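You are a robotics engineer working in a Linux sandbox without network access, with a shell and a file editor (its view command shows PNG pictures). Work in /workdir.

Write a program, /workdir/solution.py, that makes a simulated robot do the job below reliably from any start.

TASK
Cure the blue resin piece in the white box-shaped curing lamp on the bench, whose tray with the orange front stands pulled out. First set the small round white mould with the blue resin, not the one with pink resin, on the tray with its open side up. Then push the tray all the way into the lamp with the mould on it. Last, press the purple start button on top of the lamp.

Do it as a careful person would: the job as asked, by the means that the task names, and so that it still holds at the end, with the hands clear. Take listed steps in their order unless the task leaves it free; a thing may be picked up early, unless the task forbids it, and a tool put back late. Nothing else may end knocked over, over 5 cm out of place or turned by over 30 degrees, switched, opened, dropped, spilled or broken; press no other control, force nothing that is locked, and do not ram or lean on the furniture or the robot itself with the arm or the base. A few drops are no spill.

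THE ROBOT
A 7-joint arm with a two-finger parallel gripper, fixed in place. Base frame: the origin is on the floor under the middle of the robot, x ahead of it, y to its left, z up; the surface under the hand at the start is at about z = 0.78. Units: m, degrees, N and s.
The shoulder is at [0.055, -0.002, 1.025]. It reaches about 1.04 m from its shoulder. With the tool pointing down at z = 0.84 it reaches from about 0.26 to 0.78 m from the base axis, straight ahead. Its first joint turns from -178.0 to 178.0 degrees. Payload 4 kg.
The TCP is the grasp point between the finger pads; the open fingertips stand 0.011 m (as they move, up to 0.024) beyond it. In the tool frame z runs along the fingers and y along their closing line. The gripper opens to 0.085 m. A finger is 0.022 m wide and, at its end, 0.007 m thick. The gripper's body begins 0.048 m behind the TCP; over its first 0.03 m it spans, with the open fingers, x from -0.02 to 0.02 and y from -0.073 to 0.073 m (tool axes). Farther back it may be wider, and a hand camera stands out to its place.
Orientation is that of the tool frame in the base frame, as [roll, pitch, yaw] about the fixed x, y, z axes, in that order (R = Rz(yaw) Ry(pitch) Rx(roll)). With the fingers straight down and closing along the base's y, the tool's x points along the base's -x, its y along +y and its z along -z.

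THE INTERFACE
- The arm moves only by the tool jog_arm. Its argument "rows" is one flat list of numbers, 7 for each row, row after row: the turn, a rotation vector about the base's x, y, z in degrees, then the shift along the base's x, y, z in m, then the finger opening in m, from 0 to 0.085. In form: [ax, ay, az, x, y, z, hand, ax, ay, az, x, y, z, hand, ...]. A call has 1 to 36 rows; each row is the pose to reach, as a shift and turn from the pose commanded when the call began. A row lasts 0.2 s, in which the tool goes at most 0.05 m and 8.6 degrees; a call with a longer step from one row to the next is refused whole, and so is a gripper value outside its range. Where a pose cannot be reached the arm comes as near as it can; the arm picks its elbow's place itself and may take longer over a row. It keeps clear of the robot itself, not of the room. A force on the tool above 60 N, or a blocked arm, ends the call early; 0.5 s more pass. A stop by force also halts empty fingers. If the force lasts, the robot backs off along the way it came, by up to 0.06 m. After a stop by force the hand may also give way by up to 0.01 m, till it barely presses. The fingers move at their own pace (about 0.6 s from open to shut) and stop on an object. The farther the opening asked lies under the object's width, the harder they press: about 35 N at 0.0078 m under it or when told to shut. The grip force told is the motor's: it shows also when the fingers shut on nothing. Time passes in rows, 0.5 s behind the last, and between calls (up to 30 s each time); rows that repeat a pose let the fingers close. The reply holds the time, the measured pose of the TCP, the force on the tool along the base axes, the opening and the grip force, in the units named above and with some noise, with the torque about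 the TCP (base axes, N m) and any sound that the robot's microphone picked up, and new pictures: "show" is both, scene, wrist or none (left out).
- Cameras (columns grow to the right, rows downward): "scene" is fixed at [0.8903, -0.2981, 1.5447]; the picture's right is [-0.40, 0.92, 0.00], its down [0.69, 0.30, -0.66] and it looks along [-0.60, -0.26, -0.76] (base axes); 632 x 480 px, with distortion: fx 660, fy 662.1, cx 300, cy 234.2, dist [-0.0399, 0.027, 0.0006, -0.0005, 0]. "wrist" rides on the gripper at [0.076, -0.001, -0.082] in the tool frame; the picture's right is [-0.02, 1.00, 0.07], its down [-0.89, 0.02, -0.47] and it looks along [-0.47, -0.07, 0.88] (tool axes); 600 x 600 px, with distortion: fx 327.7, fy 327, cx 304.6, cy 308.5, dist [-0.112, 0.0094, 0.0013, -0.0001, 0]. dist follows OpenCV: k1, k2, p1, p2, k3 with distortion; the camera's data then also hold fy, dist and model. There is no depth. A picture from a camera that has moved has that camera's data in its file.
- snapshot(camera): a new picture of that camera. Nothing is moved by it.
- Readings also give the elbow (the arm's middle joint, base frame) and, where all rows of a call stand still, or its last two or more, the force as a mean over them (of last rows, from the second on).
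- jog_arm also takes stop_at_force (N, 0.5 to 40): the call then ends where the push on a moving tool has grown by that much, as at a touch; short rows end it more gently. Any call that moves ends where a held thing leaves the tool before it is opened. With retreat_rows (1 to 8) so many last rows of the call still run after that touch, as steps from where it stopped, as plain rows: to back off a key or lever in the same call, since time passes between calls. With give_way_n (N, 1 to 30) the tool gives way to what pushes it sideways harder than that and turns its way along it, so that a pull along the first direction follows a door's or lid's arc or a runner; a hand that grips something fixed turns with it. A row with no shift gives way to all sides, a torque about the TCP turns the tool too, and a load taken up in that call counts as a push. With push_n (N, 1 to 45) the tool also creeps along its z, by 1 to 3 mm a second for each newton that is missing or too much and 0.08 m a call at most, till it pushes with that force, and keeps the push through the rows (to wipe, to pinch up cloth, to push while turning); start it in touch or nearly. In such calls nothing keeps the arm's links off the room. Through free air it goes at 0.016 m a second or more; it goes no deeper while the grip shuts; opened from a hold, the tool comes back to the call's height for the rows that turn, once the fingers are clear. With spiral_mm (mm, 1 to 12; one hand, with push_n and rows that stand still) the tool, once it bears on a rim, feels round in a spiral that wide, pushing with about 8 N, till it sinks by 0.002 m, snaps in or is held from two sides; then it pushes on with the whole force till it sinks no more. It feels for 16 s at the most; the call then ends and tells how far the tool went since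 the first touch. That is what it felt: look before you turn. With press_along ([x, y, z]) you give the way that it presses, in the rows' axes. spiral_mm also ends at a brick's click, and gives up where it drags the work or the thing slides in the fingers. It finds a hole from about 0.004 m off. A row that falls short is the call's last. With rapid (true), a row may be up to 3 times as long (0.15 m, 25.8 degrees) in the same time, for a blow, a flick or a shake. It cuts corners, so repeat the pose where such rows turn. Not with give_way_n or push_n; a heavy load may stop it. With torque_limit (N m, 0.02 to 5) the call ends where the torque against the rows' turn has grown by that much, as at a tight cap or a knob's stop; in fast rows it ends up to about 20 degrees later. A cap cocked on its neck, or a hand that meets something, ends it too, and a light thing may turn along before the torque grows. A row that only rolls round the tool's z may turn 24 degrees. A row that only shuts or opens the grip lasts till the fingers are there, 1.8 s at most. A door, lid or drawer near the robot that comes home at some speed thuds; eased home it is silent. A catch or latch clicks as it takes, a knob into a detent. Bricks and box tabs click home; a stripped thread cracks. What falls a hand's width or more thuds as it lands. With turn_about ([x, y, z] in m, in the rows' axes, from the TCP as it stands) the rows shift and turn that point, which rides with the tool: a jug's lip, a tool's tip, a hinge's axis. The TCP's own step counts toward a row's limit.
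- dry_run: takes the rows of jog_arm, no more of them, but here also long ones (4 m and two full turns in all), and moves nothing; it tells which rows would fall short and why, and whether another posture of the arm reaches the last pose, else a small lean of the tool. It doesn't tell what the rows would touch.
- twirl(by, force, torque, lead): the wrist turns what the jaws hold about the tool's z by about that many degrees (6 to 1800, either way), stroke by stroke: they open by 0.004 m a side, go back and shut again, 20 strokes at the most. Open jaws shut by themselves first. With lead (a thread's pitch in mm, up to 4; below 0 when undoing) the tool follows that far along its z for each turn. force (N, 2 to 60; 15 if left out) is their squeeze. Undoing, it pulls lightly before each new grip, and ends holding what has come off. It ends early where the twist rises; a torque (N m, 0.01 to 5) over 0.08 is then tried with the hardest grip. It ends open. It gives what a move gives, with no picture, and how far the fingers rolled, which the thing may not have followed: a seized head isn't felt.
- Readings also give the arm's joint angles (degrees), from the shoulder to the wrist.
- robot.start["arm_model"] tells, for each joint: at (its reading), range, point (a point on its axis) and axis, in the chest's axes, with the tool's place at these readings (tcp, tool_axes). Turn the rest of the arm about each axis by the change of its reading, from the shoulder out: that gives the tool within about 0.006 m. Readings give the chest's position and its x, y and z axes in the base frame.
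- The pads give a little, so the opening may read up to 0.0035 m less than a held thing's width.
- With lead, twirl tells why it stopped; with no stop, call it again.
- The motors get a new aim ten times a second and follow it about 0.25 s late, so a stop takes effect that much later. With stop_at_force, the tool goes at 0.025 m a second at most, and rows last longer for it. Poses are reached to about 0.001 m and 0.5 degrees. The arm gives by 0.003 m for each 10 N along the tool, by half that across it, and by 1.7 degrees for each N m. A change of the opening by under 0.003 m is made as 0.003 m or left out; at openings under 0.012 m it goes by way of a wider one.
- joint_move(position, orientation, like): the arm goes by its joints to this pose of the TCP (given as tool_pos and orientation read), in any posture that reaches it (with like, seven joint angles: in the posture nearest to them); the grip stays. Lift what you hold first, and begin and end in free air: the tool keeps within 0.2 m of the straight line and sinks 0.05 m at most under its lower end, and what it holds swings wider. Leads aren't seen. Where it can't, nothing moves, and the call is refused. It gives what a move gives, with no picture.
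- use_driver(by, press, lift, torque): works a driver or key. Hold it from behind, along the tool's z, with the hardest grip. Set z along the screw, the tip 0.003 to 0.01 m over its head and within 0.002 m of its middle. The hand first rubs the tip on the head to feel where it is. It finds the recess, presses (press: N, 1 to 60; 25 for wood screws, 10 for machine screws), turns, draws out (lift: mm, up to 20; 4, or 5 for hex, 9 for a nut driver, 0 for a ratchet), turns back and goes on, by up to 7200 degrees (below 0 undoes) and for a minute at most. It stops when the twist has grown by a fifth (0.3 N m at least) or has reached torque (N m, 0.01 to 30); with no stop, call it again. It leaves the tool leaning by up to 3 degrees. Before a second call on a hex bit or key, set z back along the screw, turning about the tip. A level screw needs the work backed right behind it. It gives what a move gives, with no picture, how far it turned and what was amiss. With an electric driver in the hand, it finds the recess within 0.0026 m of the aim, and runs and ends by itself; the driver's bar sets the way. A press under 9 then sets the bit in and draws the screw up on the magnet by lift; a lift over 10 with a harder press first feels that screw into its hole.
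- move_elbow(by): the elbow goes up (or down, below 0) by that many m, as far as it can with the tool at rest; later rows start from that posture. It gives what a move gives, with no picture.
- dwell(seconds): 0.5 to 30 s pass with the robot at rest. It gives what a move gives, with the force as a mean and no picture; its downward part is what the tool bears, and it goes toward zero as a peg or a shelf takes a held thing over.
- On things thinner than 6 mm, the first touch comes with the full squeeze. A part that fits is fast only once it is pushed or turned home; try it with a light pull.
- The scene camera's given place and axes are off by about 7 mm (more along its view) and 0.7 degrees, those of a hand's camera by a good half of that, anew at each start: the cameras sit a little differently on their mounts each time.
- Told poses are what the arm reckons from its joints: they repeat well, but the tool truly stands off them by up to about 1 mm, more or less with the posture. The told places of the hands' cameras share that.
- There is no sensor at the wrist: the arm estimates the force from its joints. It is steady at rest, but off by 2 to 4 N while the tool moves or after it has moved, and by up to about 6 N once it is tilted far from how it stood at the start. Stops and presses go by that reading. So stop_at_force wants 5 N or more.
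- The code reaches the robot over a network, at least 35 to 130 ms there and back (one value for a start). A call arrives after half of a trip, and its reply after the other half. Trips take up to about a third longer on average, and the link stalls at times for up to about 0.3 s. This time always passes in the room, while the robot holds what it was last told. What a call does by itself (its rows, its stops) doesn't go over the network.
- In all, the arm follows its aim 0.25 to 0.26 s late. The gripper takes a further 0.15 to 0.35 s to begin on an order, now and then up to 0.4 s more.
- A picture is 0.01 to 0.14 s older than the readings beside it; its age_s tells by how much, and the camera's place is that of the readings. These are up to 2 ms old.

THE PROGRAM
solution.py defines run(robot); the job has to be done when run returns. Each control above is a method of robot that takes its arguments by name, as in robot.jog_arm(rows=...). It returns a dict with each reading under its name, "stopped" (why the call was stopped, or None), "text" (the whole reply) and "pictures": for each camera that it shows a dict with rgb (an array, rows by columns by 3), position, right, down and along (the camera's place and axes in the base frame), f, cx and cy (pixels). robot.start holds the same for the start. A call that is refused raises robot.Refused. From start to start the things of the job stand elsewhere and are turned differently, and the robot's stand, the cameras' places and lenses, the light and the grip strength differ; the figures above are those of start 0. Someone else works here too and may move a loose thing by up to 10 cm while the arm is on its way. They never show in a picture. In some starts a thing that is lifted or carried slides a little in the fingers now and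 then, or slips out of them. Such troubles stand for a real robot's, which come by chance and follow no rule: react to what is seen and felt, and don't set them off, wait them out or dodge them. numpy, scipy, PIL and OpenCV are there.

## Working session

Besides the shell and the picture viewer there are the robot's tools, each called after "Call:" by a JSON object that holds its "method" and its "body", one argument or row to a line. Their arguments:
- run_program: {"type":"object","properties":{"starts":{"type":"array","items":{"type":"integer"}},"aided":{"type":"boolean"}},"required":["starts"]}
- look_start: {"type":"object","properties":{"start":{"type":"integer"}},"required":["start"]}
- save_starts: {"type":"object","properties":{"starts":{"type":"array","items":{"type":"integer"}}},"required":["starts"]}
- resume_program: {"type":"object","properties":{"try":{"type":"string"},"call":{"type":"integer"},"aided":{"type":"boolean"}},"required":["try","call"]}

Start 0 reads:
time: 0.0
tool_pos: [0.1989, -0.3767, 1.0626]
orientation: [180.0, 0.0, 180.0]
force: [0.0, 0.0, 0.0]
moment: [0.0, 0.0, 0.0]
gripper_width: 0.0853
grasp_force: 0.1
joint angles: [-69.8, 12.8, 0.1, 88.7, 0.0, 78.5, -110.0]
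elbow: [0.087, -0.09, 1.4351]
chest position: [0.0002, 0.0, 1.0249]
chest axes: [[1.0, -0.0005, 0.0], [0.0005, 1.0, 0.0], [0.0, 0.0, 1.0]]
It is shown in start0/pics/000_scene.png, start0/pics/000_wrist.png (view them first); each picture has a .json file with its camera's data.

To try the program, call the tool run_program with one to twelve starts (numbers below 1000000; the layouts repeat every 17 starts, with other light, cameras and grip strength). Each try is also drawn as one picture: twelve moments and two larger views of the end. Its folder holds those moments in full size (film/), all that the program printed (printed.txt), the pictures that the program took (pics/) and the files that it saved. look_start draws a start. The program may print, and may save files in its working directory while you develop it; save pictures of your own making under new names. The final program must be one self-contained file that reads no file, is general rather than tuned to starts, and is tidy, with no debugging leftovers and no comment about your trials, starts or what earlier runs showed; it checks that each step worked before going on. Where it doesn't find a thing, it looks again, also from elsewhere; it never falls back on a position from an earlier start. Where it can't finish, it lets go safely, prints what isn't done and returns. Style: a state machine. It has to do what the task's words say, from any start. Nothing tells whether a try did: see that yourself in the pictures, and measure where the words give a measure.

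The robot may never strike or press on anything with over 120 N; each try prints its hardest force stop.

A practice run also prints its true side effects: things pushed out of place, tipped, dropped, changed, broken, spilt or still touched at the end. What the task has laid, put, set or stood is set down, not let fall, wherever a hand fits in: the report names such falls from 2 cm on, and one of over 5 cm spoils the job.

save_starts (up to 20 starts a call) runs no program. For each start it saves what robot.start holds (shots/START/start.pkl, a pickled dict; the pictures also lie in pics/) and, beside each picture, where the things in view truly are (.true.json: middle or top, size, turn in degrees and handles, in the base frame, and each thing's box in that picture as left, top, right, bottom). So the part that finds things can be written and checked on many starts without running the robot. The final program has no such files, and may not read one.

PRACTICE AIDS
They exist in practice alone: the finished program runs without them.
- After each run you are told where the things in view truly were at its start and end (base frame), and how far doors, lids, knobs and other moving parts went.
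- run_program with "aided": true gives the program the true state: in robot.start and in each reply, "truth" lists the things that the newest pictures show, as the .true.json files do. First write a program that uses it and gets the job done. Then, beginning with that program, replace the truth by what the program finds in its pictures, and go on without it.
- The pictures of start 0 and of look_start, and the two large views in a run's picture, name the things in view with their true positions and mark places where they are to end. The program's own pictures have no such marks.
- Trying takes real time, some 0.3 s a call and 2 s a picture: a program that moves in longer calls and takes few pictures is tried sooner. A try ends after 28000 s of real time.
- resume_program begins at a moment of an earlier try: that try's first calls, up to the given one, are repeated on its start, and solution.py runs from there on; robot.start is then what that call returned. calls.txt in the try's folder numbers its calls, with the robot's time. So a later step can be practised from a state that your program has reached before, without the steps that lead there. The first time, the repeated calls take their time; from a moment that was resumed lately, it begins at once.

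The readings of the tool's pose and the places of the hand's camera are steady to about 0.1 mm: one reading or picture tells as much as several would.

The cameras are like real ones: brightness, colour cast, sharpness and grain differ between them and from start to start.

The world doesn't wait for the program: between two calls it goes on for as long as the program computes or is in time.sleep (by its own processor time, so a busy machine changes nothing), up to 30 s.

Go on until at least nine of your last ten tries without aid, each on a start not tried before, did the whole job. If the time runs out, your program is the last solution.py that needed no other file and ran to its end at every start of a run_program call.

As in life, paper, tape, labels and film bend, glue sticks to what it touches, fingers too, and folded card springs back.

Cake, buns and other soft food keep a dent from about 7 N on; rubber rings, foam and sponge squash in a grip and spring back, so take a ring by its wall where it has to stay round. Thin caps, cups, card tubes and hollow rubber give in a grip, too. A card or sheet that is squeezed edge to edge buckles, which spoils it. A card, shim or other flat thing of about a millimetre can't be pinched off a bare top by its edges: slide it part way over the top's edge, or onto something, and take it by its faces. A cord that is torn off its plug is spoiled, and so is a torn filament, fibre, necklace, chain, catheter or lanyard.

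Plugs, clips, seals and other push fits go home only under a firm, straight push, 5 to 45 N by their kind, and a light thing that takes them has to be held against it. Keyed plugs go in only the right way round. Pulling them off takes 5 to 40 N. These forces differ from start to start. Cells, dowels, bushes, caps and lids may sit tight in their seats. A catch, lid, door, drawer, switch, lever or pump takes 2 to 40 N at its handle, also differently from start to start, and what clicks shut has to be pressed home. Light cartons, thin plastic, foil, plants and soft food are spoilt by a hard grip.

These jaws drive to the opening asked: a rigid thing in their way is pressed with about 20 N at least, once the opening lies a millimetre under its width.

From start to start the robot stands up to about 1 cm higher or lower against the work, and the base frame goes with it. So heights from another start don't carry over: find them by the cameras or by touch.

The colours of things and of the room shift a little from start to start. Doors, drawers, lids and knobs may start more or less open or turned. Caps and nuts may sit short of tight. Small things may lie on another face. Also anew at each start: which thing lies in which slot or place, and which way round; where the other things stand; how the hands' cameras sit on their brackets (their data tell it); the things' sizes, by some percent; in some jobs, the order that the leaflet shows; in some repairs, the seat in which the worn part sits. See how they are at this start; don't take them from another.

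```bash
cd /workdir; ls -laR . | head -50; cat start0/pics/*.json; nproc; free -g; python3 -c "import cv2, scipy, numpy; print(cv2.__version__, scipy.__version__, numpy.__version__)"; pip list 2>/dev/null | head -80
```

```text
.:
total 16
drwxr-xr-x  4 agent agent 4096 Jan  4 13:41 .
drwxr-xr-x 22 root  root  4096 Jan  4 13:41 ..
drwxr-xr-x  2 agent agent 4096 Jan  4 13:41 pics
drwxr-xr-x  3 agent agent 4096 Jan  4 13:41 start0

./pics:
total 8
drwxr-xr-x 2 agent agent 4096 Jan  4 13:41 .
drwxr-xr-x 4 agent agent 4096 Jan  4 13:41 ..

./start0:
total 12
drwxr-xr-x 3 agent agent 4096 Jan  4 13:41 .
drwxr-xr-x 4 agent agent 4096 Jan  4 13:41 ..
drwxr-xr-x 2 agent agent 4096 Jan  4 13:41 pics

./start0/pics:
total 976
drwxr-xr-x 2 agent agent   4096 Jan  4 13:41 .
drwxr-xr-x 3 agent agent   4096 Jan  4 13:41 ..
-rw-r--r-- 1 agent agent    275 Jan  1  1970 000_scene.json
-rw-r--r-- 1 agent agent 498559 Jan  1  1970 000_scene.png
-rw-r--r-- 1 agent agent    276 Jan  1  1970 000_wrist.json
-rw-r--r-- 1 agent agent 481024 Jan  1  1970 000_wrist.png
{"position": [0.8903, -0.2981, 1.5447], "right": [-0.3989, 0.917, 0.0], "down": [0.6926, 0.3013, -0.6554], "along": [-0.601, -0.2615, -0.7552], "f": 660.0, "cx": 300.0, "cy": 234.2, "fy": 662.1, "dist": [-0.0399, 0.027, 0.0006, -0.0005, 0], "model": "radial", "age_s": 0.111}{"position": [0.1237, -0.3781, 1.145], "right": [0.0176, 0.9976, -0.0669], "down": [0.885, 0.0156, 0.4654], "along": [0.4653, -0.0673, -0.8826], "f": 327.7, "cx": 304.6, "cy": 308.5, "fy": 327.0, "dist": [-0.112, 0.0094, 0.0013, -0.0001, 0], "model": "radial", "age_s": 0.092}2
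               total        used        free      shared  buff/cache   available
Mem:               3           0           3           0           0           3
Swap:              0           0           0
4.12.0 1.16.1 2.3.5
```

View /workdir/start0/pics/000_scene.png

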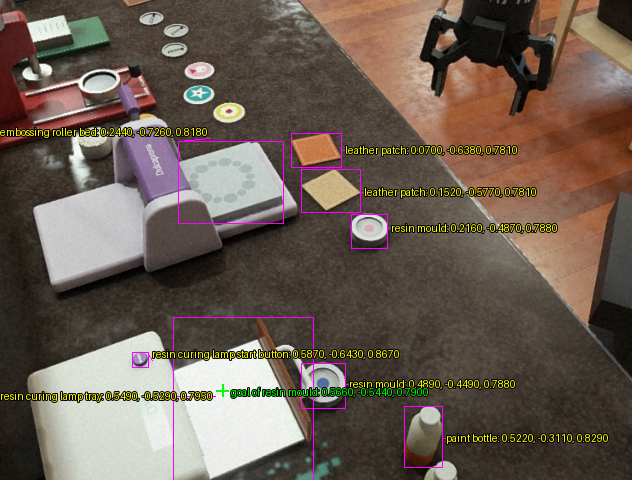

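View /workdir/start0/pics/000_wrist.png

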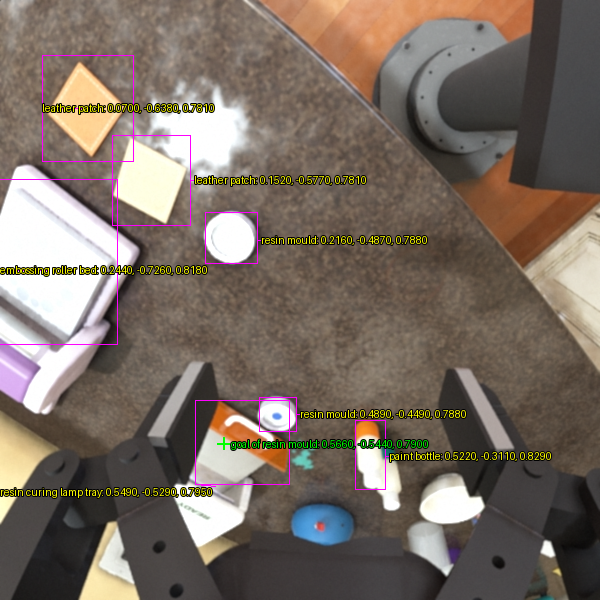

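Call:
{"method": "save_starts", "body": {
  "starts": [0,1,2,3,4,5,6,7,8,9,10,11,12,13,14,15,16,17,18,19]
}}

```text
shots/0: start.pkl, pics/000_scene.true.json, pics/000_wrist.true.json
shots/1: start.pkl, pics/000_scene.true.json, pics/000_wrist.true.json
shots/2: start.pkl, pics/000_scene.true.json, pics/000_wrist.true.json
shots/3: start.pkl, pics/000_scene.true.json, pics/000_wrist.true.json
shots/4: start.pkl, pics/000_scene.true.json, pics/000_wrist.true.json
shots/5: start.pkl, pics/000_scene.true.json, pics/000_wrist.true.json
shots/6: start.pkl, pics/000_scene.true.json, pics/000_wrist.true.json
shots/7: start.pkl, pics/000_scene.true.json, pics/000_wrist.true.json
shots/8: start.pkl, pics/000_scene.true.json, pics/000_wrist.true.json
shots/9: start.pkl, pics/000_scene.true.json, pics/000_wrist.true.json
shots/10: start.pkl, pics/000_scene.true.json, pics/000_wrist.true.json
shots/11: start.pkl, pics/000_scene.true.json, pics/000_wrist.true.json
shots/12: start.pkl, pics/000_scene.true.json, pics/000_wrist.true.json
shots/13: start.pkl, pics/000_scene.true.json, pics/000_wrist.true.json
shots/14: start.pkl, pics/000_scene.true.json, pics/000_wrist.true.json
shots/15: start.pkl, pics/000_scene.true.json, pics/000_wrist.true.json
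shots/16: start.pkl, pics/000_scene.true.json, pics/000_wrist.true.json
shots/17: start.pkl, pics/000_scene.true.json, pics/000_wrist.true.json
shots/18: start.pkl, pics/000_scene.true.json, pics/000_wrist.true.json
shots/19: start.pkl, pics/000_scene.true.json, pics/000_wrist.true.json
```

```bash
cd /workdir; ls shots/0 shots/0/pics; cat shots/0/pics/000_scene.true.json; echo; cat shots/0/pics/000_wrist.true.json; python3 -c "
import pickle
d=pickle.load(open('shots/0/start.pkl','rb'))
for k,v in d.items():
    if k=='pictures':
        for c,p in v.items(): print(c,{a:(b if a!='rgb' else b.shape) for a,b in p.items()})
    else: print(k,repr(v))
"
```

```text
shots/0:
pics
start.pkl

shots/0/pics:
000_scene.json
000_scene.png
000_scene.true.json
000_wrist.json
000_wrist.png
000_wrist.true.json
{"time_s": 0.0, "things": [{"name": "resin mould", "centre": [0.489, -0.449, 0.788], "size": [0.056, 0.056, 0.016], "yaw": -62.0, "tilt": 0, "foot_top_z": [0.78, 0.796], "box": [301, 363, 345, 408]}, {"name": "resin curing lamp tray top", "top": [0.566, -0.544, 0.79], "size": [0.13, 0.12], "yaw": -132.0}, {"name": "resin curing lamp tray", "centre": [0.549, -0.529, 0.795], "handles": [[0.492, -0.478, 0.815]], "moves": "slides", "axis": [-0.75, 0.66, 0.0], "now": 0.1216, "shut_open": [0.0, 0.125], "box": [173, 317, 313, 481]}, {"name": "resin curing lamp start button", "centre": [0.587, -0.643, 0.867], "handles": [[0.587, -0.643, 0.87]], "moves": "slides", "axis": [0.0, 0.0, -1.0], "now": -0.0, "shut_open": [0.0, 0.003], "box": [132, 352, 148, 367]}, {"name": "resin mould", "centre": [0.216, -0.487, 0.788], "size": [0.056, 0.056, 0.016], "yaw": -42.0, "tilt": 0, "foot_top_z": [0.78, 0.796], "box": [351, 214, 387, 248]}, {"name": "leather patch", "centre": [0.152, -0.577, 0.781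], "size": [0.07, 0.07, 0.004], "yaw": -31.0, "tilt": 0, "foot_top_z": [0.78, 0.783], "box": [301, 169, 360, 212]}, {"name": "leather patch", "centre": [0.07, -0.638, 0.781], "size": [0.07, 0.07, 0.004], "yaw": -49.0, "tilt": 0, "foot_top_z": [0.78, 0.783], "box": [291, 133, 341, 167]}, {"name": "paint bottle", "centre": [0.522, -0.311, 0.829], "size": [0.035, 0.035, 0.098], "yaw": -77.0, "tilt": 0, "foot_top_z": [0.78, 0.878], "box": [404, 406, 442, 467]}, {"name": "embossing roller bed", "centre": [0.244, -0.726, 0.818], "moves": "slides", "axis": [0.75, -0.66, 0.0], "now": 0.0, "shut_open": [0.0, 0.175], "box": [178, 141, 283, 223]}]}
{"time_s": 0.0, "things": [{"name": "resin mould", "centre": [0.489, -0.449, 0.788], "size": [0.056, 0.056, 0.016], "yaw": -62.0, "tilt": 0, "foot_top_z": [0.78, 0.796], "box": [259, 397, 296, 431]}, {"name": "resin curing lamp tray top", "top": [0.566, -0.544, 0.79], "size": [0.13, 0.12], "yaw": -132.0}, {"name": "resin curing lamp tray", "centre": [0.549, -0.529, 0.795], "handles": [[0.492, -0.478, 0.815]], "moves": "slides", "axis": [-0.75, 0.66, 0.0], "now": 0.1216, "shut_open": [0.0, 0.125], "box": [195, 400, 289, 484]}, {"name": "resin curing lamp start button", "centre": [0.587, -0.643, 0.867], "handles": [[0.587, -0.643, 0.87]], "moves": "slides", "axis": [0.0, 0.0, -1.0], "now": -0.0, "shut_open": [0.0, 0.003]}, {"name": "resin mould", "centre": [0.216, -0.487, 0.788], "size": [0.056, 0.056, 0.016], "yaw": -42.0, "tilt": 0, "foot_top_z": [0.78, 0.796], "box": [205, 212, 257, 263]}, {"name": "leather patch", "centre": [0.152, -0.577, 0.781], "size": [0.07, 0.07, 0.004], "yaw": -31.0, "tilt": 0, "foot_top_z": [0.78, 0.783], "box": [112, 135, 190, 225]}, {"name": "leather patch", "centre": [0.07, -0.638, 0.781], "size": [0.07, 0.07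, 0.004], "yaw": -49.0, "tilt": 0, "foot_top_z": [0.78, 0.783], "box": [42, 55, 133, 161]}, {"name": "paint bottle", "centre": [0.522, -0.311, 0.829], "size": [0.035, 0.035, 0.098], "yaw": -77.0, "tilt": 0, "foot_top_z": [0.78, 0.878], "box": [355, 420, 385, 489]}, {"name": "embossing roller bed", "centre": [0.244, -0.726, 0.818], "moves": "slides", "axis": [0.75, -0.66, 0.0], "now": 0.0, "shut_open": [0.0, 0.175], "box": [-18, 179, 117, 344]}]}stopped None
text 'time: 0.0\ntool_pos: [0.1989, -0.3767, 1.0626]\norientation: [180.0, 0.0, 180.0]\nforce: [0.0, 0.0, 0.0]\nmoment: [0.0, 0.0, 0.0]\ngripper_width: 0.0853\ngrasp_force: 0.1\njoint angles: [-69.8, 12.8, 0.1, 88.7, 0.0, 78.5, -110.0]\nelbow: [0.087, -0.09, 1.4351]\nchest position: [0.0002, 0.0, 1.0249]\nchest axes: [[1.0, -0.0005, 0.0], [0.0005, 1.0, 0.0], [0.0, 0.0, 1.0]]'
time 0.0
tool_pos [0.1989, -0.3767, 1.0626]
orientation [180.0, 0.0, 180.0]
force [0.0, 0.0, 0.0]
moment [0.0, 0.0, 0.0]
gripper_width 0.0853
grasp_force 0.1
joint angles [-69.8, 12.8, 0.1, 88.7, 0.0, 78.5, -110.0]
elbow [0.087, -0.09, 1.4351]
chest position [0.0002, 0.0, 1.0249]
chest axes [[1.0, -0.0005, 0.0], [0.0005, 1.0, 0.0], [0.0, 0.0, 1.0]]
scene {'position': array([ 0.8903, -0.2981,  1.5447]), 'right': array([-0.3989,  0.917 ,  0.    ]), 'down': array([ 0.6926,  0.3013, -0.6554]), 'along': array([-0.601 , -0.2615, -0.7552]), 'f': 660.0, 'cx': 300.0, 'cy': 234.2, 'fy': 662.1, 'dist': array([-0.0399,  0.027 ,  0.0006, -0.0005,  0.    ]), 'model': 'radial', 'age_s': 0.111, 'rgb': (480, 632, 3)}
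wrist {'position': array([ 0.1237, -0.3781,  1.145 ]), 'right': array([ 0.0176,  0.9976, -0.0669]), 'down': array([0.885 , 0.0156, 0.4654]), 'along': array([ 0.4653, -0.0673, -0.8826]), 'f': 327.7, 'cx': 304.6, 'cy': 308.5, 'fy': 327.0, 'dist': array([-1.12e-01,  9.40e-03,  1.30e-03, -1.00e-04,  0.00e+00]), 'model': 'radial', 'age_s': 0.092, 'rgb': (600, 600, 3)}
arm_model {'at': [-69.83, 12.84, 0.13, 88.68, -0.03, 78.49, -110.04], 'range': [[-175.0, 175.0], [-126.0, 126.0], [-175.0, 175.0], [2.0, 145.0], [-175.0, 175.0], [-117.0, 117.0], [-175.0, 175.0]], 'point': [[0.06, 0.0, -0.1284], [0.055, -0.0019, 0.0], [0.0651, -0.0479, 0.2051], [0.0872, -0.0896, 0.4102], [0.1632, -0.2793, 0.3686], [0.1989, -0.3767, 0.3475], [0.1991, -0.3767, 0.18]], 'axis': [[0.0, 0.0, 1.0], [0.9387, 0.3448, 0.0], [-0.0766, 0.2085, -0.975], [0.9394, 0.3427, -0.0005], [-0.3358, 0.9205, 0.1997], [0.9395, 0.3426, 0.0001], [0.0, -0.0001, 1.0]], 'slides': [False, False, False, False, False, False, False], 'tcp': [0.1991, -0.3766, 0.038], 'tool_axes': [[-1.0, 0.0001, 0.0], [0.0001, 1.0, 0.0001], [0.0, 0.0001, -1.0]]}
```

```bash
cd /workdir; mkdir -p dev; cat > dev/mont.py <<'E'
import cv2, numpy as np, sys
def mont(ims, cols, labels=None):
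    ims=[i.copy() for i in ims]
    if labels:
        for i,l in zip(ims,labels): cv2.putText(i,str(l),(5,22),0,0.7,(0,255,255),2)
    while len(ims)%cols: ims.append(np.zeros_like(ims[0]))
    return np.vstack([np.hstack(ims[i:i+cols]) for i in range(0,len(ims),cols)])
if __name__=='__main__':
    for cam in ('scene','wrist'):
        for n,rng in enumerate([range(0,6),range(6,12),range(12,18)]):
            ims=[cv2.imread(f'shots/{s}/pics/000_{cam}.png') for s in rng]
            cv2.imwrite(f'dev/m_{cam}{n}.png',mont(ims,3,list(rng)))
E
python3 dev/mont.py
```

```text
(no output)
```

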